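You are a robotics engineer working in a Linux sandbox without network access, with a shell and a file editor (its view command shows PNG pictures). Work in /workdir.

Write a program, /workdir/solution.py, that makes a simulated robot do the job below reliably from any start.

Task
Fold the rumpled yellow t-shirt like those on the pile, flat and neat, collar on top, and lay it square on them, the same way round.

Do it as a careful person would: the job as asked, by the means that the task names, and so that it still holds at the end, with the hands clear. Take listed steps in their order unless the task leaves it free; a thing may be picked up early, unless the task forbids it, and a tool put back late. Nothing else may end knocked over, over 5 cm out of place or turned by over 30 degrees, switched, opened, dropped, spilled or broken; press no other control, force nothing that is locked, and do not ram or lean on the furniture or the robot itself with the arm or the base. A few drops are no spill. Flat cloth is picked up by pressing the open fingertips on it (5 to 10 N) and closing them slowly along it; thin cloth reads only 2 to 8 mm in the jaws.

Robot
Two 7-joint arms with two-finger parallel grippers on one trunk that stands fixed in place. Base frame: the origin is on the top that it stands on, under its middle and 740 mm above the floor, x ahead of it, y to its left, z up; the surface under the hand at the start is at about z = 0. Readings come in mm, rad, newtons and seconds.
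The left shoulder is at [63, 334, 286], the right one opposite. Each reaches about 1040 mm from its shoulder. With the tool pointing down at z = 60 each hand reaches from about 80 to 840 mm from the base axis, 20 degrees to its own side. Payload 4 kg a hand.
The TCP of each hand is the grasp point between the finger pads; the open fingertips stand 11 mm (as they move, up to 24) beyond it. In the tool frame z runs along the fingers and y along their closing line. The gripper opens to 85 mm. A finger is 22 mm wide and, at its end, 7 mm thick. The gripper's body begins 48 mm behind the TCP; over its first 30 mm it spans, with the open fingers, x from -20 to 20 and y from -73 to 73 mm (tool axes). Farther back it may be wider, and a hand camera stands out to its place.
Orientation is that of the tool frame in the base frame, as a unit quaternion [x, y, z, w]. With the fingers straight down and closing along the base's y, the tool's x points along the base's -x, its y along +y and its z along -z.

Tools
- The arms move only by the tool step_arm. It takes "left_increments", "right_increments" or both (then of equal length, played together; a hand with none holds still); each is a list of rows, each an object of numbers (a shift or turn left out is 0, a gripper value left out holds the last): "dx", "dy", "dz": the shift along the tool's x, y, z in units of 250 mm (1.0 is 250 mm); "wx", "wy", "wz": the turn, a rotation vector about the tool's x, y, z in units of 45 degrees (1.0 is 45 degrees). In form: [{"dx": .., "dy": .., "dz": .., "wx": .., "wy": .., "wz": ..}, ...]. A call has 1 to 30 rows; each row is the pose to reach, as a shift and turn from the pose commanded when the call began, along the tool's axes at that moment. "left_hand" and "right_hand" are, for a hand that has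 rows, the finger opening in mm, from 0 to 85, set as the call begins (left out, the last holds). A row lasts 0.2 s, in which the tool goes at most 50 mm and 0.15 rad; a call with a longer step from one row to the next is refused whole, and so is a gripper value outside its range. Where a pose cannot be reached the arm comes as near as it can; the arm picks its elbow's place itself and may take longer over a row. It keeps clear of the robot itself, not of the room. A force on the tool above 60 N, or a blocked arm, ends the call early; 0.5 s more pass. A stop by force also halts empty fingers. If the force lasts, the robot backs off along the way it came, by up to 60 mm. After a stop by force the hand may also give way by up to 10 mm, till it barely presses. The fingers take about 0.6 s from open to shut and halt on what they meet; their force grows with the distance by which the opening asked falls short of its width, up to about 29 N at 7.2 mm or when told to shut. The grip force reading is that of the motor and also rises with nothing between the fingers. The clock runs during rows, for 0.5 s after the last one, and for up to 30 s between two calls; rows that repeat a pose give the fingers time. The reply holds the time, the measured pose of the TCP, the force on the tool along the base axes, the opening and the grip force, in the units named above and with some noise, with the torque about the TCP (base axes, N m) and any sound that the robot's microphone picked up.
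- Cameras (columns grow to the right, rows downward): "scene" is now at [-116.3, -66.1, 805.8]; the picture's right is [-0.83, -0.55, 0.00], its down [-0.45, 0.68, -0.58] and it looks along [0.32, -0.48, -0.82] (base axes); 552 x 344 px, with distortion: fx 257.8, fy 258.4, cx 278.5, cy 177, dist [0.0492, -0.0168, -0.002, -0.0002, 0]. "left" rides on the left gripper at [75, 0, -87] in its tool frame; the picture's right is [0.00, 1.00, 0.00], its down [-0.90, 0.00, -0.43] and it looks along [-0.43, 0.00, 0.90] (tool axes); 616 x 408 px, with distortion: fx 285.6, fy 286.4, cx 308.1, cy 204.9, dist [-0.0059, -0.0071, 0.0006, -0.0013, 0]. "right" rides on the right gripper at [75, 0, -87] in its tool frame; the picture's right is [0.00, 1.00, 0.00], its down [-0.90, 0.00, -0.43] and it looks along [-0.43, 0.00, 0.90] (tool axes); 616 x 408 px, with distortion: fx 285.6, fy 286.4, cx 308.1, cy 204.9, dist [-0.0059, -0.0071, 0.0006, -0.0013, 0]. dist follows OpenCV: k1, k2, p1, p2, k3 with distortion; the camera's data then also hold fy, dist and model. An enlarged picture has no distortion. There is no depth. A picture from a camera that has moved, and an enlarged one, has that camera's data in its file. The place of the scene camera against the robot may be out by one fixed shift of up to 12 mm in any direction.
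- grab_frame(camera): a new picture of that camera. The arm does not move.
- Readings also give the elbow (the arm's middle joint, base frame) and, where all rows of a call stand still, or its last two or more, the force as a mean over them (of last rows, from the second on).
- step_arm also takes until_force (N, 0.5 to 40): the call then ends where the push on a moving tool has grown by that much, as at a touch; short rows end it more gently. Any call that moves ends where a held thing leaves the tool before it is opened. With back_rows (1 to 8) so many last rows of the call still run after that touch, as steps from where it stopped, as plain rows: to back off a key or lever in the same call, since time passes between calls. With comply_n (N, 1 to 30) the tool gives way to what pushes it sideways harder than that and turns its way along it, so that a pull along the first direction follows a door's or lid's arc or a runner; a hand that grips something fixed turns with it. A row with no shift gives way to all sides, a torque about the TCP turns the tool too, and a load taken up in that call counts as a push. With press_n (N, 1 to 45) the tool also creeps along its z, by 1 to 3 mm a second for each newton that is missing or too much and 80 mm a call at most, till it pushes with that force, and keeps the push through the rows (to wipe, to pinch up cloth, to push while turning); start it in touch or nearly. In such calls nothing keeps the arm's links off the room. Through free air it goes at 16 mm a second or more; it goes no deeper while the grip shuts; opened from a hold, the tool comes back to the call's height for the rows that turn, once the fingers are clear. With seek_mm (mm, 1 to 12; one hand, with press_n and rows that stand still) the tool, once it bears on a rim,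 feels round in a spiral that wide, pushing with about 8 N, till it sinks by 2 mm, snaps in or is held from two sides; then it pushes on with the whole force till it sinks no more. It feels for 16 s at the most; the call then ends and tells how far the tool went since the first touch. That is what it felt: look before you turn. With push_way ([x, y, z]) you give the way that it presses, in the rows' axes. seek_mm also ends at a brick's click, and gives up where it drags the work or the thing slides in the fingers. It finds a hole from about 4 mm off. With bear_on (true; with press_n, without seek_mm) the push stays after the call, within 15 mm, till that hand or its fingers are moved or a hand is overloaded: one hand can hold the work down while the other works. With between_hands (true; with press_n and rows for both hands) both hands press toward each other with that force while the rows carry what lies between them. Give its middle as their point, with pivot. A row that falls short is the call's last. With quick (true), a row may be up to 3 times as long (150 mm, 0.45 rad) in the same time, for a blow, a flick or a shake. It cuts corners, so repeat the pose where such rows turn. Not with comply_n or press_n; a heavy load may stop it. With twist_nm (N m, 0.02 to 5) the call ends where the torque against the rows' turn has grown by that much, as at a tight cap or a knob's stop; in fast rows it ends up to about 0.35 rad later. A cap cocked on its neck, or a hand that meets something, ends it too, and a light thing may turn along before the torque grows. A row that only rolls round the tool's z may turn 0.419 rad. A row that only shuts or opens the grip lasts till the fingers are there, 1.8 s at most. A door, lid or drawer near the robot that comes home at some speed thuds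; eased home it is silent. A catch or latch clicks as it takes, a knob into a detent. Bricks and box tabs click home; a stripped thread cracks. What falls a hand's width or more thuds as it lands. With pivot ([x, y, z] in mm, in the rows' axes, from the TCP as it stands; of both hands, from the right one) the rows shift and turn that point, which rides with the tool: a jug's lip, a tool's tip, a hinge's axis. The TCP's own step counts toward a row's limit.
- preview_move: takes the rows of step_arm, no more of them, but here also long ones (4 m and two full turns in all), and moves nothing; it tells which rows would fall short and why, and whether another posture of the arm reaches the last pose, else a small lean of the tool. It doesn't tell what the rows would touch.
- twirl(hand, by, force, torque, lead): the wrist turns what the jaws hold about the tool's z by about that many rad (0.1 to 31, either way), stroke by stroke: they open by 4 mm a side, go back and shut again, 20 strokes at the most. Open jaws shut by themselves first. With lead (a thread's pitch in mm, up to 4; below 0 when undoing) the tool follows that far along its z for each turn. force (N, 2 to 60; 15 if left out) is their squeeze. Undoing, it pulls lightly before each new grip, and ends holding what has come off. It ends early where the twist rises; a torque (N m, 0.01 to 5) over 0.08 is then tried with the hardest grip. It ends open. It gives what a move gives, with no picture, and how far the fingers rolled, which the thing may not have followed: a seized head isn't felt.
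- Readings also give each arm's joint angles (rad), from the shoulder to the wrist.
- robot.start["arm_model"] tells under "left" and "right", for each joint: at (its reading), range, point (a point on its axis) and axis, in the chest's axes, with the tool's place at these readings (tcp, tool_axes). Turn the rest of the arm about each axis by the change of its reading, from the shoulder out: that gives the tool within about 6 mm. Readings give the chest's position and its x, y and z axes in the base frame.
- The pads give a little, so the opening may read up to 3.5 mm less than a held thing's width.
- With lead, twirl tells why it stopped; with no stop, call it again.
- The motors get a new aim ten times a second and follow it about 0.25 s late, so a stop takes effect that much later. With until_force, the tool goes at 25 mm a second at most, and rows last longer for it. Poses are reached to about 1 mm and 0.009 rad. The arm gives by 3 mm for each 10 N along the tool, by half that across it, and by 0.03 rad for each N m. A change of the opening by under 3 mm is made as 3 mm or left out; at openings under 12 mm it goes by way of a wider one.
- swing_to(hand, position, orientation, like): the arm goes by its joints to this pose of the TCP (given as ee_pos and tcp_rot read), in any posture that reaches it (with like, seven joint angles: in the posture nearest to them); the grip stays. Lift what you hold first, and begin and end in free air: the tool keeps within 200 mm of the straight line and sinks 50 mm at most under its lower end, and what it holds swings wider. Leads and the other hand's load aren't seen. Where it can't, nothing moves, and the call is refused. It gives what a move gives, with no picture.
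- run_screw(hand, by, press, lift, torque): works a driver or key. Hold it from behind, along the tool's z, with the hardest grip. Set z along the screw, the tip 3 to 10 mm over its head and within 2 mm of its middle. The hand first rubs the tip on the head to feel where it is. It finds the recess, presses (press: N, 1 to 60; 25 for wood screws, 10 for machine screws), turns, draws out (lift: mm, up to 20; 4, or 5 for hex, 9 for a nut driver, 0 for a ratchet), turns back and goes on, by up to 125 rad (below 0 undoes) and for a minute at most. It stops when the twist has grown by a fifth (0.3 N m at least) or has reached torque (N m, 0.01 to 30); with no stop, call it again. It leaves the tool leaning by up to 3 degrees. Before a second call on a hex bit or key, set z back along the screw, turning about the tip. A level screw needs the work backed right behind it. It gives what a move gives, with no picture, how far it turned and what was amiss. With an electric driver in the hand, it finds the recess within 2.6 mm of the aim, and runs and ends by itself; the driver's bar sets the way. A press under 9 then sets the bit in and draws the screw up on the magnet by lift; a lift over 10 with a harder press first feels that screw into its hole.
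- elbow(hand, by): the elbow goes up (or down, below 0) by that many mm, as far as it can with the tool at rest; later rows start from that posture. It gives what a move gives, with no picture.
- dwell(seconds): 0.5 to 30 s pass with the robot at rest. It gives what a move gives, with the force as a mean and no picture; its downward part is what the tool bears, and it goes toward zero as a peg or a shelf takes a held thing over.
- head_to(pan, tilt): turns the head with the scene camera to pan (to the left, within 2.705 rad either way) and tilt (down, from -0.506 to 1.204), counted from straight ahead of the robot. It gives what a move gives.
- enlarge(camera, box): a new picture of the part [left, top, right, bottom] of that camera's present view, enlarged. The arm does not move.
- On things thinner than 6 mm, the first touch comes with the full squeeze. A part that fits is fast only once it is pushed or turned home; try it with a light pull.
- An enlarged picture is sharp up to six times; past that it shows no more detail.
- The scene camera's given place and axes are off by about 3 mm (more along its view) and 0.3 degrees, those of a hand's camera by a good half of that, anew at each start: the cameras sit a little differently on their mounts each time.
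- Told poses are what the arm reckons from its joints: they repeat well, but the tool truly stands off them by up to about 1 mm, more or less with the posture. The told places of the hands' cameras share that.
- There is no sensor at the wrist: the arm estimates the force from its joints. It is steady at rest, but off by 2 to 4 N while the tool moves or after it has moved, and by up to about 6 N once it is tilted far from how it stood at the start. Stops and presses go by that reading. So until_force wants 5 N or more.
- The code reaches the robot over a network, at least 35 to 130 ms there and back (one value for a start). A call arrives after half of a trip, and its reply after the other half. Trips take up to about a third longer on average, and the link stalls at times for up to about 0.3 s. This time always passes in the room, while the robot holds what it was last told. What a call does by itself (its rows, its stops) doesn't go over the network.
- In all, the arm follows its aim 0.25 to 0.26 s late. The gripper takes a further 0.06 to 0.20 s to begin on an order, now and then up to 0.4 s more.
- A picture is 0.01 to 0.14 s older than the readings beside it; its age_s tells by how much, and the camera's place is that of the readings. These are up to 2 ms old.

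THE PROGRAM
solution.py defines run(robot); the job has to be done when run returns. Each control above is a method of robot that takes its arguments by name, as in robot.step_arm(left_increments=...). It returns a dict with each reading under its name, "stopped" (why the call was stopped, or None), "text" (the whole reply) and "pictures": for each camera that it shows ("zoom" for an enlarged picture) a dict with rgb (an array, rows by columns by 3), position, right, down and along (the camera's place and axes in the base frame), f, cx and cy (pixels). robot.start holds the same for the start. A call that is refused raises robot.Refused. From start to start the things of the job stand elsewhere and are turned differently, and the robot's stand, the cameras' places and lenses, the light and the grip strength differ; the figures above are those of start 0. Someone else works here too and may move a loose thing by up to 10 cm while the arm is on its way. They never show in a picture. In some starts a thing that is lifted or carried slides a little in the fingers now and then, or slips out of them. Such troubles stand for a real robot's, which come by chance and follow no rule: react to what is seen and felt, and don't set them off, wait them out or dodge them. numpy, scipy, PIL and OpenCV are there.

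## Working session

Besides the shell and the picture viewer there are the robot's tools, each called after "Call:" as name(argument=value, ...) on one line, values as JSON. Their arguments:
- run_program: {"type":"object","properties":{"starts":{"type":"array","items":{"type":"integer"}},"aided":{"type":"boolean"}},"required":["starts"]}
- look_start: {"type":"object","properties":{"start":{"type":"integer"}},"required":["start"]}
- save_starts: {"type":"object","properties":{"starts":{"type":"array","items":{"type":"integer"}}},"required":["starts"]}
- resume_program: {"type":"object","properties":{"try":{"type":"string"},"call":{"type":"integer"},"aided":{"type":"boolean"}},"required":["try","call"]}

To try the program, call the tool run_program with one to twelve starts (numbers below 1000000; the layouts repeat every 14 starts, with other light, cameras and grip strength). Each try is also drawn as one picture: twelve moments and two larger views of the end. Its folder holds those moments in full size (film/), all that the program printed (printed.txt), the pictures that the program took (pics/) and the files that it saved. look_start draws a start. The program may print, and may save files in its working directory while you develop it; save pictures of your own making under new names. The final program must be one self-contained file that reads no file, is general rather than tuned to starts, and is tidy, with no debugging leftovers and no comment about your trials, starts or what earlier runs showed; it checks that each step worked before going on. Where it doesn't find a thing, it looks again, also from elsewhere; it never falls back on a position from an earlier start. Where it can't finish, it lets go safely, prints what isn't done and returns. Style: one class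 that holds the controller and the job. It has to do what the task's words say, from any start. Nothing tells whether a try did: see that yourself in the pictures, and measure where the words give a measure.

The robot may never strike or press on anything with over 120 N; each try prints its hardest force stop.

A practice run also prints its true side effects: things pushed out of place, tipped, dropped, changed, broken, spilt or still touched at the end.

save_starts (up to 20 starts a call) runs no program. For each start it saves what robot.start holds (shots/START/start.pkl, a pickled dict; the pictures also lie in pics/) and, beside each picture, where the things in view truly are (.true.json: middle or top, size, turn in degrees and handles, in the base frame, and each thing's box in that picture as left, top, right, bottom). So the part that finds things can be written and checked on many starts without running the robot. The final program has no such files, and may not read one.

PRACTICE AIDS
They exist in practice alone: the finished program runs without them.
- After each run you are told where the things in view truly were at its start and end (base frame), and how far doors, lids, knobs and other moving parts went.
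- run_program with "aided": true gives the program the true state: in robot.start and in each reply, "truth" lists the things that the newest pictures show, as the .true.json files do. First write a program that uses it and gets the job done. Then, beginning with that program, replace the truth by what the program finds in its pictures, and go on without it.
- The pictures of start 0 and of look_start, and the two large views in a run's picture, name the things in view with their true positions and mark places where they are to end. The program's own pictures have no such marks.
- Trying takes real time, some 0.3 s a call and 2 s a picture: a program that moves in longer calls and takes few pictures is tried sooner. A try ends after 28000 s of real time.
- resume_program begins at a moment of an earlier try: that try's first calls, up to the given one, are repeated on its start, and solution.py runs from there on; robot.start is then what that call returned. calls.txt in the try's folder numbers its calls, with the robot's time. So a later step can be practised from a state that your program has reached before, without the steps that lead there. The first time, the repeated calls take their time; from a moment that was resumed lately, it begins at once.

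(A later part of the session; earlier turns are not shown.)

```bash
cd /workdir; ls; ls dev; wc -l dev/core.py; sed -n 1,420p dev/core.py
```

```text
__pycache__
dev
pics
runs
shots
solution.py
start0
v
base.py
core.py
core_v1.py
last.sh
mk.sh
mk2.sh
near.py
off.py
shots.py
t1.py
t2.py
t3.py
t4.py
t5.py
viz.py
wrap.py
1069 dev/core.py
"""Folds a rumpled t-shirt and lays it on the pile of folded ones.

Lengths are in mm and angles in rad, in the base frame. A pose of a hand is
(x, y, z, yaw, lean x, lean y): the fingers point down and lean toward the lean
vector. A track is a list of (x, y, z, line), where line is the direction of the
jaws' closing line. On the shirt, v runs from the hem to the collar and u to the
left of that.
"""
import itertools
from types import SimpleNamespace

import cv2
import numpy as np
from scipy.optimize import minimize
from scipy.spatial.transform import Rotation

HANDS = ("left", "right")
SIDE = {"left": 1, "right": -1}
UPPER_ARM, FOREARM, TOOL = 420.8, 314.3, 309.5
DOWN = Rotation.from_quat([0, 1, 0, 0])
# Spheres that enclose the wrist, gripper and camera: tool x, tool z, radius.
TOOL_SPHERES = np.array([[0, -310, 46], [0, -245, 42], [0, -180, 46], [48, -190, 42],
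                         [0, -115, 45], [72, -95, 28], [0, -60, 48], [0, -5, 33]], float)
RADII = np.array([48, 48, 48, 48, 48, 42, 42, *TOOL_SPHERES[:, 2]])
LEANS = np.array([(a, b) for a in np.arange(-6, 7) * 0.15 for b in np.arange(-6, 7) * 0.15
                  if np.hypot(a, b) < 0.91])
TOUCH_Z = 28          # height of the TCP with the fingertips just over the table
PERCH_Z = 540         # height at which the arms pass over whatever stands on the table
TALL = 440            # height assumed for whatever stands on the table
FEASIBLE = 150        # highest cost of a plan that is carried out
LIFTS = 14            # most lifts spent on spreading the shirt out

CELL, ORIGIN, GRID = 2.0, np.array([-250.0, -1000.0]), (700, 1000)

HALF_BODY, LENGTH = 158, 430
HALF_SHIRT = [(HALF_BODY, 0), (HALF_BODY, 250), (195, 237), (240, 325), (150, 385), (55, 430), (0, 420)]


def unit(angle):
    return np.stack([np.cos(angle), np.sin(angle)], -1)


def bearing(vector):
    return np.arctan2(vector[..., 1], vector[..., 0])


def wrap(angle, period=2 * np.pi):
    return (angle + period / 2) % period - period / 2


def norm(vector):
    return np.linalg.norm(vector, axis=-1)


def excess(value):
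    """Cost of overstepping a limit by so many mm."""
    return (np.maximum(value, 0) / 10) ** 2


def rotation(pose):
    return Rotation.from_rotvec([pose[5], -pose[4], 0]) * Rotation.from_rotvec([0, 0, pose[3]]) * DOWN


def to_table(frame, points):
    """Points (u, v) of a frame (x, y, direction of v) in the base frame."""
    points = np.asarray(points, float)
    return frame[:2] + points[..., :1] * unit(frame[2] + np.pi / 2) + points[..., 1:] * unit(frame[2])


def to_frame(frame, points):
    return (np.asarray(points) - frame[:2]) @ np.array([unit(frame[2] + np.pi / 2), unit(frame[2])]).T


def sample(grid, points):
    """Values of a map of the table at these points."""
    cells = ((np.asarray(points)[..., :2] - ORIGIN) / CELL).astype(np.float32)
    flat = cells.reshape(1, -1, 2) if cells.size < 60000 else cells
    return cv2.remap(grid, flat, None, cv2.INTER_LINEAR, borderMode=cv2.BORDER_REPLICATE).reshape(cells.shape[:-1])


def disc(radius):
    size = 2 * int(round(radius / CELL)) + 1
    return cv2.getStructuringElement(cv2.MORPH_ELLIPSE, (size, size))


def depth_map(mask):
    """Distance to the edge of a mask: positive inside, negative outside."""
    mask = mask.astype(np.uint8)
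    return CELL * (cv2.distanceTransform(mask, cv2.DIST_L2, 5) - cv2.distanceTransform(1 - mask, cv2.DIST_L2, 5))


class Trouble(Exception):
    """A step did not go as planned."""


class ShirtFolder:
    def __init__(self, robot):
        self.robot = robot
        self.reply = robot.dwell(seconds=0.5)
        model, chest = robot.start["arm_model"], np.array(self.reply["chest position"])
        self.shoulder = {h: chest + [*model[h]["point"][0][:2], model[h]["point"][1][2]] for h in HANDS}
        self.cells = ORIGIN + CELL * np.stack(np.meshgrid(*map(np.arange, GRID)), -1)
        self.room = np.full(GRID[::-1], 1000, np.float32)
        self.floor_cost = None
        self.pile = None
        self.shirt_at = None
        self.work = None
        self.work_middle = None
        self.released = None
        self.random = np.random.default_rng(0)
        self.pose = {}
        self.read_poses(HANDS)

    # ------------------------------------------------------------------ planning

    def azimuth(self, hand, point):
        return bearing(np.asarray(point)[..., :2] - self.shoulder[hand][:2])

    def posture(self, hand, point, yaw, leans, tall=TALL):
        """Enclosing spheres, cost and joint angles of the elbow-up arm, for each of the leans."""
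        tilt = Rotation.from_rotvec(np.c_[leans[:, 1], -leans[:, 0], np.zeros(len(leans))]).as_matrix()
        tool_z, tool_x = -tilt[:, :, 2], tilt @ [*-unit(yaw), 0]
        shoulder, wrist = self.shoulder[hand], point - TOOL * tool_z
        reach, radius, azimuth = norm(wrist - shoulder), norm((wrist - shoulder)[:, :2]), self.azimuth(hand, wrist)
        rise = np.arctan2(wrist[:, 2] - shoulder[2], radius) + np.arccos(np.clip(
            (reach ** 2 + UPPER_ARM ** 2 - FOREARM ** 2) / (2 * UPPER_ARM * reach), -1, 1))
        upper = np.c_[unit(azimuth) * np.cos(rise)[:, None], np.sin(rise)]
        elbow = shoulder + UPPER_ARM * upper
        fore = (wrist - elbow) / norm(wrist - elbow)[:, None]
        hinge, level_hinge = np.cross(fore, tool_z), np.c_[unit(azimuth + np.pi / 2), np.zeros(len(leans))]
        bend = np.arccos(np.clip((fore * tool_z).sum(1), -1, 1))
        twist = np.arctan2((np.cross(level_hinge, hinge) * fore).sum(1), (level_hinge * hinge).sum(1))
        roll = np.arctan2((tool_x * hinge).sum(1), (tool_x * np.cross(tool_z, hinge)).sum(1))
        plain_roll = yaw - azimuth - np.pi
        roll = plain_roll + wrap(roll - plain_roll)

        spheres = np.stack([shoulder + upper * UPPER_ARM * k for k in (0, 0.25, 0.5, 0.75, 1)]
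                           + [elbow + (wrist - elbow) * k for k in (0.33, 0.67)]
                           + [point + x * tool_x + z * tool_z for x, z, _ in TOOL_SPHERES], 1)
        height = spheres[..., 2]
        gap = np.hypot(np.maximum(sample(self.room, spheres), 0), np.maximum(height - tall, 0)) - RADII
        cost = 0.2 * excess(25 - gap[:, 2:]).sum(1) + 25 * excess(8 - gap[:, -1])
        cost += excess(RADII + 8 - height)[:, :-1].sum(1)
        for (x, y), top, width in [((0, 0), 450, 32), (self.shoulder["left"][:2], 300, 50),
                                   (self.shoulder["right"][:2], 300, 50)]:
            gap = np.hypot(norm(spheres[:, 5:, :2] - [x, y]), np.maximum(height[:, 5:] - top, 0)) - RADII[5:] - width
            cost += 2 * excess(20 - gap).sum(1)
        cost += 3 * (excess(262 - reach) + excess(reach - 715) + excess(90 - radius) + excess(300 * (bend - 1.88))
                     + excess(300 * (abs(roll) - 2.7)))
        cost += excess(200 * (0.25 - bend)) + excess(50 * (abs(twist) - 1.2)) + 3 * norm(leans) ** 2
        sign = -SIDE[hand]
        joints = np.c_[sign * azimuth, np.pi / 2 - rise, np.zeros(len(leans)),
                       np.arccos(np.clip((upper * fore).sum(1), -1, 1)), -sign * twist, bend, sign * roll]
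        return spheres.astype(np.float32), cost, joints

    def choices(self, hand, track, level, holding, tall):
        """For each usable way round of the jaws: the best leans at every point of the track."""
        if holding:
            turns = [track[0, 3] + np.pi / 2 + np.pi * round((self.pose[hand][3] - track[0, 3] - np.pi / 2) / np.pi)]
        else:
            ideal = self.azimuth(hand, track[len(track) // 2]) + np.pi - (track[len(track) // 2, 3] - track[0, 3])
            first = ideal + wrap(track[0, 3] + np.pi / 2 - ideal, np.pi)
            turns = [first, first - np.copysign(np.pi, first - ideal)]
        found = []
        for turn in turns:
            steps = []
            for i, (*point, line) in enumerate(track):
                yaw = turn + line - track[0, 3]
                if holding and i == 0:
                    leans = self.pose[hand][None, 4:]
                elif i in level:
                    leans = np.arange(-10, 11)[:, None] * 0.07 * unit(line + np.pi / 2) - level[i] * unit(line)
                else:
                    leans = LEANS
                spheres, cost, _ = self.posture(hand, np.array(point), yaw, leans, tall)
                best = np.argsort(cost)[:36]
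                steps.append(SimpleNamespace(poses=np.c_[np.tile([*point, yaw], (len(best), 1)), leans[best]],
                                             spheres=spheres[best], cost=cost[best]))
            found.append((sum(step.cost[0] for step in steps), steps))
        least = min(total for total, _ in found)
        return [steps for total, steps in found if total < least + 30]

    @staticmethod
    def crowding(first, second):
        """Cost of the two arms' nearness, for every pair of their postures."""
        a, b = first.reshape(-1, 3), second.reshape(-1, 3)
        squared = (a * a).sum(1)[:, None] + (b * b).sum(1) - 2 * a @ b.T
        apart = np.sqrt(np.maximum(squared, 0)).reshape(*first.shape[:2], *second.shape[:2])
        gap = (apart - RADII.astype(np.float32)[:, None, None] - RADII.astype(np.float32)).min(axis=(1, 3))
        return 0.15 * excess(55 - gap) + 4 * excess(20 - gap)

    def plan(self, tracks, level=None, holding=False, tall=TALL):
        """Picks yaws and leans along the tracks, so that the arms reach and keep clear.

        level maps the indices of pinches to the tilt of the closing line there. The plan
        holds its cost and, for each leg between two points of the tracks, the hands' poses.
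        """
        hands = list(tracks)
        keys = np.array([tracks[h] for h in hands], float)
        parts = np.ceil(np.maximum(norm(np.diff(keys[..., :3], axis=1)) / 110,
                                   abs(np.diff(keys[..., 3], axis=1)) / 0.6).max(0) + 1e-6).astype(int)
        marks = np.r_[0, np.cumsum(parts)]
        level = {marks[i]: tilt for i, tilt in (level or {}).items()}
        options = [self.choices(h, np.c_[tuple(np.interp(np.arange(marks[-1] + 1), marks, c) for c in key.T)],
                                level, holding, tall) for h, key in zip(hands, keys)]
        best = None
        for arms in itertools.product(*options):
            total, history = 0, []
            for i, steps in enumerate(zip(*arms)):
                if i:
                    sources = []
                    for axis, (arm, step) in enumerate(zip(arms, steps)):
                        change = 12 * norm(step.poses[:, None, 4:] - arm[i - 1].poses[:, 4:]) ** 2
                        moved = np.moveaxis(total, axis, -1)[..., None, :] + change
                        sources.append(np.moveaxis(moved.argmin(-1), -1, axis))
                        total = np.moveaxis(moved.min(-1), -1, axis)
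                    history.append(sources)
                total = total + (steps[0].cost if len(steps) == 1 else steps[0].cost[:, None] + steps[1].cost
                                 + self.crowding(steps[0].spheres, steps[1].spheres))
            if best is None or total.min() < best[0].min():
                best = total, history, arms
        total, history, arms = best
        picks = [list(np.unravel_index(total.argmin(), total.shape))]
        for sources in reversed(history):
            pick = list(picks[0])
            for axis in reversed(range(len(hands))):
                pick[axis] = sources[axis][tuple(pick)]
            picks.insert(0, pick)
        poses = {h: np.array([step.poses[pick[k]] for step, pick in zip(arms[k], picks)]) for k, h in enumerate(hands)}
        return SimpleNamespace(cost=float(total.min()), poses=poses, marks=marks)

    def way_up(self, hand, start):
        """Track from a point near the table to the arm's perch, high up beside its shoulder."""
        x, y, z, line = start
        radius = norm(np.array([x, y]) - self.shoulder[hand][:2])
        outward = unit(self.azimuth(hand, start))
        high = self.shoulder[hand][:2] + max(radius, 230) * outward
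        return [(x, y, z + 80, line), (*high, max(z + 80, np.clip(1250 - 1.3 * radius, 150, 490)), line),
                (*(self.shoulder[hand][:2] + 190 * outward), PERCH_Z, line)]

    def plan_visit(self, tracks, tilt=0.0, leave=True, tall=TALL):
        """Plans tracks that begin with a pinch, with the way there from the perches and back."""
        whole = {h: [*self.way_up(h, track[0])[::-1], *track, *(self.way_up(h, track[-1]) if leave else [])]
                 for h, track in tracks.items()}
        return self.plan(whole, {2: tilt, 3: tilt}, tall=tall)

    # -------------------------------------------------------------------- moving

    def read_poses(self, hands):
        for h in hands:
            turn, place = Rotation.from_quat(self.reply[h + "_tcp_rot"]), np.array(self.reply[h + "_ee_pos"])
            along = turn.apply([0, 0, 1])
            lean = along[:2] / np.sinc(np.arccos(np.clip(-along[2], -1, 1)) / np.pi)
            yaw = (Rotation.from_rotvec([lean[1], -lean[0], 0]).inv() * turn * DOWN.inv()).as_rotvec()[2]
            near = self.pose[h][3] if h in self.pose else (
                self.azimuth(h, place) + np.pi - SIDE[h] * self.reply[h + "_joint angles"][6])
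            self.pose[h] = np.array([*place, near + wrap(yaw - near), *lean])

    def here(self, hand):
        return np.array([*self.pose[hand][:3], self.pose[hand][3] - np.pi / 2])

    def step(self, rows, opening=None, **options):
        """One call of step_arm through these poses; tells whether the hands got to the last."""
        for h, poses in rows.items():
            back = rotation(self.pose[h]).inv()
            options[h + "_increments"] = [
                dict(zip(("dx", "dy", "dz", "wx", "wy", "wz"),
                         map(float, (*back.apply(pose[:3] - self.pose[h][:3]) / 250,
                                     *(back * rotation(pose)).as_rotvec() / (np.pi / 4))))) for pose in poses]
            if opening is not None:
                options[h + "_hand"] = float(opening)
        self.reply = self.robot.step_arm(**options)
        arrived = not self.reply["stopped"] and all(
            norm(self.reply[h + "_ee_pos"] - poses[-1][:3]) < 8
            and (Rotation.from_quat(self.reply[h + "_tcp_rot"]).inv() * rotation(poses[-1])).magnitude() < 0.06
            for h, poses in rows.items())
        self.pose.update({h: np.array(poses[-1]) for h, poses in rows.items()})
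        if not arrived or "press_n" in options:
            self.read_poses(rows)
        return arrived

    def follow(self, poses, stride=46, opening=None):
        """Moves the hands together through these poses, stride mm a row."""
        hands = list(poses)
        ahead = np.array([poses[h] for h in hands], float)
        options = {"quick": True} if stride > 50 else {}
        setbacks = 0
        while True:
            path = np.concatenate([np.array([self.pose[h] for h in hands])[:, None], ahead], 1)
            legs = np.diff(path, axis=1)
            turn = abs(legs[..., 3]) + norm(legs[..., 4:])
            clock = np.r_[0, np.cumsum(np.maximum(norm(legs[..., :3]) / stride,
                                                  turn / (0.38 if options else 0.14)).max(0) + 1e-6)]
            times = np.linspace(0, clock[-1], int(clock[-1]) + 2)[1:31]
            rows = {h: np.c_[tuple(np.interp(times, clock, c) for c in path[k].T)] for k, h in enumerate(hands)}
            if self.step(rows, opening, **options):
                reached = times[-1]
            else:
                setbacks += 1
                if "left the tool" in self.reply["text"]:
                    raise Trouble("the shirt slipped out of the fingers")
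                if setbacks > 2 or max(norm(np.array(self.reply[h + "_ft_force"])) for h in hands) > 25:
                    raise Trouble("an arm was held up")
                reached = times[np.argmin(sum(norm(rows[h][:, :3] - self.pose[h][:3]) for h in hands))] - 0.5
            ahead = ahead[:, clock[1:] > reached + 1e-9]
            if not ahead.shape[1]:
                return

    def carry_out(self, plan, first, last, stride=46, opening=None):
        """Follows a plan from one point of its tracks to another."""
        span = slice(plan.marks[first] + 1, plan.marks[last] + 1)
        self.follow({h: poses[span] for h, poses in plan.poses.items()}, stride, opening)

    def stay(self, hands, rows=1, opening=None, **options):
        self.step({h: [self.pose[h]] * rows for h in hands}, opening, **options)

    def swing(self, hand, pose):
        joints = self.posture(hand, pose[:3], pose[3], pose[None, 4:])[2][0]
        try:
            self.reply = self.robot.swing_to(hand=hand, position=pose[:3].tolist(),
                                             orientation=rotation(pose).as_quat().tolist(), like=joints.tolist())
        except self.robot.Refused as refusal:
            raise Trouble(f"the {hand} arm cannot swing there") from refusal
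        self.pose[hand] = pose.copy()
        if norm(self.reply[hand + "_ee_pos"] - pose[:3]) > 10:
            del self.pose[hand]
            self.read_poses([hand])
            raise Trouble(f"the {hand} arm was held up")

    def perch(self, hand, azimuth):
        place = self.shoulder[hand][:2] + 190 * unit(azimuth)
        self.swing(hand, np.array([*place, PERCH_Z, azimuth + np.pi, *(0.35 * unit(azimuth))]))
        return self.pose[hand]

    def withdraw(self):
        """Takes both hands up to their perches from wherever they are."""
        tracks = {}
        for h in HANDS:
            track = self.way_up(h, self.here(h))
            tracks[h] = [self.here(h), *([track[-1]] * 3 if self.pose[h][2] > 480 else track)]
        self.carry_out(self.plan(tracks, holding=True), 0, -1)

    def holds(self, hand):
        return 0.6 < self.reply[hand + "_width"] < 18

    def pinch(self, plan, opening):
        """Goes down to the first pinch of a visit and gathers the cloth there."""
        hands = list(plan.poses)
        for h in hands:
            self.swing(h, plan.poses[h][0])
        self.carry_out(plan, 0, 2, 110, opening)
        low = {h: plan.poses[h][plan.marks[3]] for h in hands}
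        if min(sample(self.room, pose) for pose in low.values()) > 55:
            self.carry_out(plan, 2, 3, 35)
        else:
            self.follow({h: [0.5 * (self.pose[h] + low[h])] for h in hands}, 20)
            self.step({h: np.linspace(self.pose[h], low[h], 9)[1:] for h in hands}, until_force=9)
            if self.pose[hands[0]][2] > low[hands[0]][2] + 12:
                raise Trouble("something is in the way of the fingers")
        self.stay(hands, 3, press_n=7)
        for _ in range(5):
            before = {h: self.reply[h + "_width"] for h in hands}
            self.stay(hands, 2, opening=0, press_n=7)
            if all(self.reply[h + "_gripper_force"] > 14 or self.reply[h + "_width"] < 9
                   or before[h] - self.reply[h + "_width"] < 0.5 for h in hands):
                break
        if min(self.reply[h + "_gripper_force"] for h in hands) < 14:
            self.step({h: [self.pose[h] + [0, 0, 5, 0, 0, 0]] * 3 for h in hands})
        if not all(self.holds(h) for h in hands):
            raise Trouble("a pinch did not catch the cloth")

    def release(self, plan, opening=26):
        """Lets go at the end of a plan's tracks and returns to the perches."""
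        self.released = np.array([self.pose[h][:2] for h in plan.poses])
        self.stay(plan.poses, 2, opening)
        self.carry_out(plan, -4, -3, 35)
        self.carry_out(plan, -3, -1, 110)

    def let_go(self):
        """Puts down whatever is held, opens both hands and withdraws them."""
        self.read_poses(HANDS)
        hands = [h for h in HANDS if self.holds(h) and self.pose[h][2] > 120]
        if hands:
            low = {h: [self.here(h), [*self.pose[h][:2], 110, self.here(h)[3]]] for h in hands}
            plan = self.plan(low, holding=True)
            if plan.cost < FEASIBLE:
                try:
                    self.carry_out(plan, 0, 1)
                except Trouble:
                    pass
        self.stay(HANDS, 2, 40)
        self.withdraw()

    # -------------------------------------------------------------------- seeing

    def picture(self, camera):
        return self.robot.grab_frame(camera=camera)["pictures"][camera]

    def overhead(self, picture, height):
        """The picture as a map of the level plane at this height, and the cells that it covers."""
        rays = (np.dstack([self.cells, np.full(GRID[::-1], height)]) - picture["position"]) @ np.array(
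            [picture["right"], picture["down"], picture["along"]]).T
        x, y = (rays[..., k] / np.maximum(rays[..., 2], 1) for k in (0, 1))
        k1, k2, p1, p2, k3 = picture.get("dist", [0] * 5)
        r2 = np.minimum(x * x + y * y, 2.5)
        gain = 1 + r2 * (k1 + r2 * (k2 + r2 * k3))
        column = picture["f"] * (x * gain + 2 * p1 * x * y + p2 * (r2 + 2 * x * x)) + picture["cx"]
        row = picture.get("fy", picture["f"]) * (y * gain + p1 * (r2 + 2 * y * y) + 2 * p2 * x * y) + picture["cy"]
        rgb = np.asarray(picture["rgb"], np.float32)
        seen = (rays[..., 2] > 1) & (column > 0) & (column < rgb.shape[1] - 1) & (row > 0) & (row < rgb.shape[0] - 1)
        view = cv2.remap(rgb, column.astype(np.float32), row.astype(np.float32), cv2.INTER_LINEAR)
        return view * seen[..., None], seen

    def yellow_things(self, picture, height, without=None):
        """The large patches of yellow cloth in a picture, largest first."""
        view, seen = self.overhead(picture, height)
        red, green, blue = cv2.split(np.log(cv2.GaussianBlur(view, (0, 0), 0.7) + 12))
        yellowness = (green - blue - 0.5 * (red - green) + 0.25 * (green - 5)) * (red > green + 0.04)
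        level = cv2.erode(cv2.GaussianBlur(yellowness, (0, 0), 3), disc(20)).max()
        if level < 0.58:
```

```bash
cd /workdir; sed -n 420,760p dev/core.py
```

```text
        if level < 0.58:
            return []
        yellow = (yellowness > max(0.5, level - 0.25)) & (cv2.erode(seen.astype(np.uint8), disc(4)) > 0)
        if without is not None:
            yellow &= ~without
        yellow = cv2.morphologyEx(yellow.astype(np.uint8), cv2.MORPH_OPEN, disc(3))
        if not yellow.any():
            return []
        hue = 2 * green - red - blue
        ink = hue < np.median(hue[yellow > 0]) - 0.45
        rim = cv2.dilate(yellow, disc(8))
        inside, outside = (cv2.GaussianBlur(view * part[..., None], (0, 0), 6)
                           / (cv2.GaussianBlur(part, (0, 0), 6)[..., None] + 1e-6)
                           for part in (np.float32(yellow), np.float32(1 - rim)))
        contrast = inside - outside
        rim &= (((view - (inside + outside) / 2) * contrast).sum(-1) > 0) & (norm(contrast) > 60) & (yellowness > level - 0.6)
        cloth = cv2.morphologyEx(cv2.morphologyEx(yellow | rim, cv2.MORPH_OPEN, disc(3)), cv2.MORPH_CLOSE, disc(10))
        things = []
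        for contour in cv2.findContours(cloth, cv2.RETR_EXTERNAL, cv2.CHAIN_APPROX_NONE)[0]:
            if cv2.contourArea(contour) * CELL ** 2 > 12000:
                mask = cv2.drawContours(np.zeros_like(cloth), [contour], 0, 1, -1)
                outline = ORIGIN + CELL * contour[:, 0]
                printed = self.cells[(cv2.erode(mask, disc(10)) > 0) & ink]
                box = cv2.minAreaRect(outline.astype(np.float32))
                things.append(SimpleNamespace(
                    mask=mask, outline=outline, area=mask.sum() * CELL ** 2, box=box, view=view,
                    middle=np.array(cv2.minEnclosingCircle(outline.astype(np.float32))[0]),
                    squareness=mask.sum() * CELL ** 2 / np.prod(box[1]), ink=len(printed) * CELL ** 2,
                    emblem=printed.mean(0) if len(printed) > 40 else None))
        return sorted(things, key=lambda thing: -thing.area)

    def look_at(self, point, height, back):
        """A picture of a point from the nearer hand's camera, with the hand this high and this far back."""
        hand = min(HANDS, key=lambda h: norm(point - self.shoulder[h][:2]))
        azimuth, distance = self.azimuth(hand, point), norm(point - self.shoulder[hand][:2])
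        radius = max(distance - back, 240)
        pose = np.array([*(self.shoulder[hand][:2] + radius * unit(azimuth)), height, azimuth + np.pi, 0, 0])
        aim = 0.25 + np.arctan2(distance - radius - 30, height + 110)
        leans = np.linspace(aim, aim + 0.35, 8)[:, None] * unit(azimuth)
        costs = self.posture(hand, pose[:3], pose[3], leans)[1]
        pose[4:] = leans[np.argmin(costs)]
        other = HANDS[hand == "left"]
        if SIDE[other] * self.pose[other][1] < 200:
            self.perch(other, 0.0)
        perch = self.perch(hand, azimuth)
        self.follow({hand: [pose]}, 110, 85)
        self.stay([hand])
        picture = self.picture(hand)
        self.follow({hand: [perch]}, 110)
        return picture

    def sweep(self):
        """Pictures of the table from the head, with both arms turned out of the way."""
        for h in HANDS:
            self.perch(h, SIDE[h] * 1.2)
        for pan, tilt in ((0, 1.05), (0.7, 1.0), (-0.7, 1.0), (0, 0.7), (1.4, 1.0), (-1.4, 1.0)):
            self.reply = self.robot.head_to(pan=pan, tilt=tilt)
            yield self.picture("scene")

    def map_table(self, picture, shirt):
        """Maps the bare table: the smooth stretch of the picture on which the shirt lies."""
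        view, seen = self.overhead(picture, 0)
        coarse, fine = (np.log(cv2.medianBlur(view.astype(np.uint8), size) + np.float32(45)) for size in (11, 5))
        coarse = cv2.GaussianBlur(coarse, (0, 0), 1.5)
        slope = np.hypot(cv2.Sobel(coarse, -1, 1, 0), cv2.Sobel(coarse, -1, 0, 1)).max(-1) / (8 * CELL)
        bare = ((slope < 0.012) & ((fine - coarse).max(-1) < 0.14) & seen).astype(np.uint8)
        for thing in self.yellow_things(picture, 0, self.pile_cells(60)):
            bare |= cv2.dilate(thing.mask, disc(34))
        bases = np.min([norm(self.cells - self.shoulder[h][:2]) for h in HANDS], 0)
        bare[(bases < 170) | ((abs(self.cells[..., 1]) < 80) & (self.cells[..., 0] < 150))] = 1
        count, labels, stats, _ = cv2.connectedComponentsWithStats(1 - bare)
        bare[np.isin(labels, np.flatnonzero(stats[:, cv2.CC_STAT_AREA] * CELL ** 2 < 250))] = 1
        labels = cv2.connectedComponents(cv2.morphologyEx(bare, cv2.MORPH_OPEN, disc(45)))[1]
        bare = labels == np.bincount(labels[(shirt.mask > 0) & (labels > 0)], minlength=2).argmax()
        self.room = depth_map(bare & ~self.pile_cells(10))
        farther = np.max([norm(self.cells - self.shoulder[h][:2]) for h in HANDS], 0)
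        self.floor_cost = (excess(25 - self.room) + 0.4 * excess(190 - bases) + 3 * excess(80 - norm(self.cells))
                           + 0.1 * excess(farther - 760) + excess(40 - self.cells[..., 0])).astype(np.float32)

    def pile_cells(self, margin):
        local = to_frame(self.pile.frame, self.cells)
        return (abs(local) < self.pile.size / 2 + margin).all(-1)

    @staticmethod
    def packet_frame(thing, toward):
        """Middle, collar direction and size of a folded shirt whose collar points about that way."""
        middle, size, angle = thing.box
        quarter = int(round(wrap(toward - np.radians(angle)) / (np.pi / 2)))
        return (np.array([*middle, wrap(np.radians(angle) + quarter * np.pi / 2)]),
                np.array(size if quarter % 2 else size[::-1]) + CELL / 2)


    def survey(self):
        pictures, piles, heaps = [], [], []
        for picture in self.sweep():
            pictures.append(picture)
            for thing in self.yellow_things(picture, 30):
                if norm(thing.middle) < 1150:
                    (piles if thing.squareness > 0.84 and thing.ink > 600 else heaps).append((picture, thing))
            if piles:
                pile = max(piles, key=lambda found: found[1].area)[1]
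                heaps = [found for found in heaps if norm(found[1].middle - pile.middle) > 120]
                if heaps:
                    break
        else:
            raise Trouble("the shirt or the pile was not found")
        self.locate_pile(pile.middle)
        shirt = max(heaps, key=lambda found: found[1].area)[1]
        self.shirt_at = shirt.middle
        self.map_table(pictures[0], shirt)

    def view_pile(self, near, top, height, back):
        picture = self.look_at(near, height, back)
        for thing in self.yellow_things(picture, top):
            if thing.emblem is not None and thing.squareness > 0.8 and norm(thing.middle - near) < 200:
                return picture, thing
        raise Trouble("the pile is not where it was seen")

    def locate_pile(self, near):
        """Measures the pile from above; two views of its print give its height."""
        top = self.pile.top if self.pile else 30
        picture, pile = self.view_pile(near, top, 400, 130)
        if not self.pile:
            other, aslant = self.view_pile(near, top, 480, 480)
            eyes = np.array([picture["position"], other["position"]])
            parallax = np.subtract(*((eyes[:, :2] - [pile.emblem, aslant.emblem]) / (eyes[:, 2:] - top)))
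            top = float(np.clip(top + (aslant.emblem - pile.emblem) @ parallax / (parallax @ parallax), 15, 150))
            pile = min(self.yellow_things(picture, top), key=lambda thing: norm(thing.middle - pile.middle))
        frame, size = self.packet_frame(pile, bearing(np.array(pile.box[0]) - pile.emblem))
        self.pile = SimpleNamespace(frame=frame, size=size + 4, top=top)

    def find_shirt(self, height=5, view_from=PERCH_Z):
        """Looks where the shirt should be, and else for it with the head."""
        for attempt in range(4):
            things = self.yellow_things(self.look_at(self.shirt_at, view_from, view_from / 3), height, self.pile_cells(22))
            if things:
                offset, self.shirt_at = norm(things[0].middle - self.shirt_at), things[0].middle
                if offset < 70 or attempt > 1:
                    things[0].depth = depth_map(things[0].mask)
                    return things[0]
            else:
                for picture in self.sweep():
                    things = self.yellow_things(picture, 25, self.pile_cells(45))
                    if things:
                        self.shirt_at = things[0].middle
                        break
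        raise Trouble("the shirt was not found")

    @staticmethod
    def tips(shirt):
        """The corners that stand out of the shirt's outline: place, direction and fill, sharpest first."""
        weights = disc(36).astype(np.float32)
        fill = sample(cv2.filter2D(shirt.mask.astype(np.float32), -1, weights / weights.sum()), shirt.outline)
        hull = cv2.convexHull(shirt.outline.astype(np.float32))
        found = []
        for i in np.argsort(fill):
            point = shirt.outline[i]
            if (fill[i] < 0.43 and all(norm(point - tip.point) > 50 for tip in found)
                    and cv2.pointPolygonTest(hull, tuple(map(float, point)), True) < 15):
                ring = unit(np.arange(36) * np.pi / 18)
                inward = (ring * sample(shirt.mask, point + 28 * ring)[:, None]).sum(0)
                found.append(SimpleNamespace(point=point, line=bearing(-inward), fill=fill[i]))
        return found

    @staticmethod
    def pattern(left=1000, right=1000):
        """Outline of the flat shirt, cut off where its sides are folded in."""
        half = np.array(HALF_SHIRT, float)
        corners = np.r_[half, half[-2::-1] * [-1, 1], half[:1]]
        run = np.r_[0, np.cumsum(norm(np.diff(corners, axis=0)))]
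        points = np.c_[tuple(np.interp(np.arange(0, run[-1], 12), run, c) for c in corners.T)]
        points[:, 0] = np.clip(points[:, 0], -right, left)
        return points

    def fit(self, shirt, pattern, guess=None):
        """The frame in which the pattern best matches the shirt, and how far its points lie off."""
        def misfit(place):
            return np.log1p((sample(shirt.depth, to_table(place / [1, 1, 200], pattern)) / 8) ** 2).mean()

        centre, along = self.cells[shirt.mask > 0].mean(0), 218
        starts = [np.array([*(centre - along * unit(a)), 200 * a]) for a in np.arange(36) * np.pi / 18]
        starts = sorted(starts, key=misfit)[:5] if guess is None else [guess * [1, 1, 200]]
        best = min((minimize(misfit, start, method="Nelder-Mead",
                             options={"initial_simplex": start + 15 * np.r_[np.zeros((1, 3)), np.eye(3)],
                                      "xatol": 0.3, "fatol": 1e-3}) for start in starts), key=lambda r: r.fun)
        frame = best.x / [1, 1, 200]
        frame[2] = wrap(frame[2])
        return frame, sample(shirt.depth, to_table(frame, pattern))

    # ------------------------------------------------------------------ spreading

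    @staticmethod
    def pair_tracks(starts, stations):
        """Tracks of two hands that go from their starts through stations (x, y, z, angle, span).

        x, y is the middle between the hands and angle the direction from the right to the left one.
        """
        gap = np.subtract(starts["left"], starts["right"])[:2]
        first = np.pi / 2 + wrap(bearing(gap) - np.pi / 2)
        last = np.array([*np.add(starts["left"], starts["right"])[:3] / 2, first, norm(gap)])
        tracks = {h: [starts[h]] for h in HANDS}
        for station in np.array(stations, float):
            for share in np.linspace(0, 1, int(abs(station[3] - last[3]) / 0.5) + 2)[1:]:
                x, y, z, angle, span = last + share * (station - last)
                for h in HANDS:
                    tracks[h].append((*([x, y] + SIDE[h] * span / 2 * unit(angle)), z, starts[h][3] + angle - first))
            last = station
        return tracks

    @staticmethod
    def slope(end, heading, length, drag=0):
        """Points down which a hanging shirt is lowered, so that it comes to lie behind the end."""
        points = [(length + 55, length + 60), (length + 10, length - 10), (length - 50, length - 40), (20, 50)]
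        return [(*(end - back * unit(heading)), z) for back, z in [*np.add(points, (drag, 0)), (0, 32)]]

    def lay_places(self, width, length, headings, count):
        """The best few ends and headings for laying a cloth of this size on the bare table."""
        ends = self.cells[::15, ::15][self.floor_cost[::15, ::15] < 5]
        patch = np.array(list(itertools.product(np.linspace(-width / 2, width / 2, 7), np.linspace(-length, 0, 7))))
        places = []
        for heading in headings:
            points = ends[:, None] + to_table(np.array([0, 0, heading]), patch)
            costs = np.minimum(sample(self.floor_cost, points), 200).mean(1)
            costs += 0.5 * (norm(points.mean(1) - self.work_middle) / 100) ** 2
            for _ in range(3):
                best = np.argmin(costs)
                places.append((costs[best], ends[best], heading))
                costs = costs + 1e3 * (norm(ends - ends[best]) < 50)
        return sorted(places, key=lambda place: place[0])[:count]

    def plan_lay(self, tracks):
        return self.plan({h: [*track, *self.way_up(h, track[-1])] for h, track in tracks.items()}, holding=True)

    def draw_out(self, shirt):
        """Lifts the shirt by one tip and lays it down stretched out behind the hand."""
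        tips = self.tips(shirt) or [SimpleNamespace(point=shirt.outline[0], fill=0.5,
                                                    line=bearing(shirt.outline[0] - shirt.middle))]
        grasps = []
        for tip, h in itertools.product(tips, HANDS):
            start = self.tip_grip(tip)
            cost = self.plan_visit({h: [start]}, leave=False).cost
            grasps.append((cost + 60 * tip.fill + 6 * self.random.random(), h, start))
        _, hand, start = min(grasps, key=lambda grasp: grasp[0])
        best = None
        for floor, end, heading in self.lay_places(120, 500, np.arange(16) * np.pi / 8, 14):
            turn = wrap(self.azimuth(hand, end) - self.azimuth(hand, start))
            track = [start, (*start[:2], 200, start[3]), *((*p, start[3] + turn) for p in self.slope(end, heading, 490))]
            plan = self.plan_visit({hand: track})
            if best is None or plan.cost + 4 * floor < best[0]:
                best = plan.cost + 4 * floor, plan, end - 230 * unit(heading)
        _, plan, middle = best
        if plan.cost > 4 * FEASIBLE:
            raise Trouble("the shirt is out of reach")
        self.pinch(plan, 40)
        self.carry_out(plan, 3, -4)
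        self.shirt_at = middle
        self.release(plan, 40)

    @staticmethod
    def tip_grip(tip):
        return (*(tip.point - 19 * unit(tip.line)), TOUCH_Z, tip.line)

    def plan_lift(self, left, right, slack=4):
        """Plans to pinch the shirt at two places and to hang it from them over the middle of the table."""
        gap = np.subtract(left, right)[:2]
        angle, span = np.pi / 2 + wrap(bearing(gap) - np.pi / 2), norm(gap) - slack
        if abs(angle - np.pi / 2) > 2.0:
            return SimpleNamespace(cost=np.inf)
        stations = [(*np.add(left, right)[:2] / 2, 70, angle, span), (*self.work_middle, 490, np.pi / 2, span)]
        return self.plan_visit(self.pair_tracks({"left": left, "right": right}, stations), leave=False)

    def lift(self, plan, opening, stretch):
        """Hangs the shirt from both hands, with stretch just short of taut; returns their distance."""
        self.pinch(plan, opening)
        self.carry_out(plan, 3, -1)
        if stretch:
            gap = (self.pose["left"] - self.pose["right"])[:2]
            way = {h: SIDE[h] * np.r_[gap / norm(gap), 0, 0, 0, 0] for h in HANDS}
            room = np.clip((540 - norm(gap)) / 2, 5, 145)
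            self.step({h: [self.pose[h] + way[h] * d for d in np.linspace(0, room, int(room / 5) + 2)[1:]] for h in HANDS},
                      until_force=5.5)
            self.step({h: [self.pose[h] - stretch * way[h]] for h in HANDS})
        if not all(self.holds(h) for h in HANDS):
            raise Trouble("the shirt slipped out of the fingers")
        return norm((self.pose["left"] - self.pose["right"])[:2])

    def lay_down(self, span, length, ways, hem_at=None):
        """Lays the hanging shirt on the best free place, in one of the ways (hands' angle, heading).

        With hem_at (0 at the hands, 1 at the far end), the hem's corners are to be in easy reach next.
        """
        starts, best = {h: self.here(h) for h in HANDS}, None
        angles = {heading: angle for angle, heading in ways}
        for floor, end, heading in self.lay_places(span + 110, length, angles, 16):
            plan = self.plan_lay(self.pair_tracks(
                starts, [(*p, angles[heading], span) for p in self.slope(end, heading, length)]))
            cost = plan.cost + 4 * floor
            if hem_at is not None and (best is None or cost < best[0]):
                frame = np.array([*(end - hem_at * length * unit(heading)), heading + np.pi * (1 - hem_at)])
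                cost += min(self.plan_lift(*((*to_table(frame, (s * 144, 14)), TOUCH_Z, frame[2] + s * 2.36)
                                             for s in (1, -1))).cost, 1000)
            if best is None or cost < best[0]:
                best = cost, plan, end - 0.45 * length * unit(heading)
        self.finish_lay(*best[1:])

    def finish_lay(self, plan, middle):
        if plan.cost > 2 * FEASIBLE:
            raise Trouble("there is no room to lay the shirt down")
        self.carry_out(plan, 0, -4)
        self.shirt_at = middle
        self.release(plan, 40)

    def find_hem(self, shirt, tips):
        """The two tips that look most like the hem's corners, left one first, and how well they do."""
        inner = np.array(list(itertools.product(np.linspace(-0.44, 0.44, 9), np.linspace(20, 200, 7))))
        outer = np.r_[[(u, -30) for u in np.linspace(-0.5, 0.5, 9)],
                      [(u, v) for u in (-0.62, 0.62) for v in np.linspace(10, 170, 6)]]
        best = 0, None
        for left, right in itertools.permutations(tips, 2):
            span = norm(left.point - right.point)
            if 250 < span < 345:
                frame = np.array([*(left.point + right.point) / 2, bearing(left.point - right.point) - np.pi / 2])
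                covered, spilled = (sample(shirt.mask, to_table(frame, part * [span, 1])).mean() for part in (inner, outer))
                score = covered - spilled - abs(span - 2 * HALF_BODY + 6) / 400
                if score > best[0]:
                    best = score, (left, right)
        return best

    def flaws(self, shirt, frame):
        """The shirt's frame, and by how many mm its sides, top, length and sleeves fall short of lying flat."""
        pattern = self.pattern()
        sides = pattern[(abs(pattern[:, 0]) == HALF_BODY) & (pattern[:, 1] > 20) & (pattern[:, 1] < 215)]
        top = pattern[(abs(pattern[:, 0]) < 125) & (pattern[:, 1] > 300)]
        frame, off = self.fit(shirt, np.r_[sides, top], frame)
        local = to_frame(frame, shirt.outline)
        hem = local[(local[:, 1] < 150) & (abs(local[:, 0]) < 135), 1]
        upper = local[local[:, 1] > 215, 0]
        return frame, SimpleNamespace(sides=abs(off[:len(sides)]).max(), top=abs(off[len(sides):]).max(),
                                      hem=np.percentile(hem, 80) if len(hem) else 150,
                                      sleeves=240 - min(upper.max(initial=0), -upper.min(initial=0)))
```

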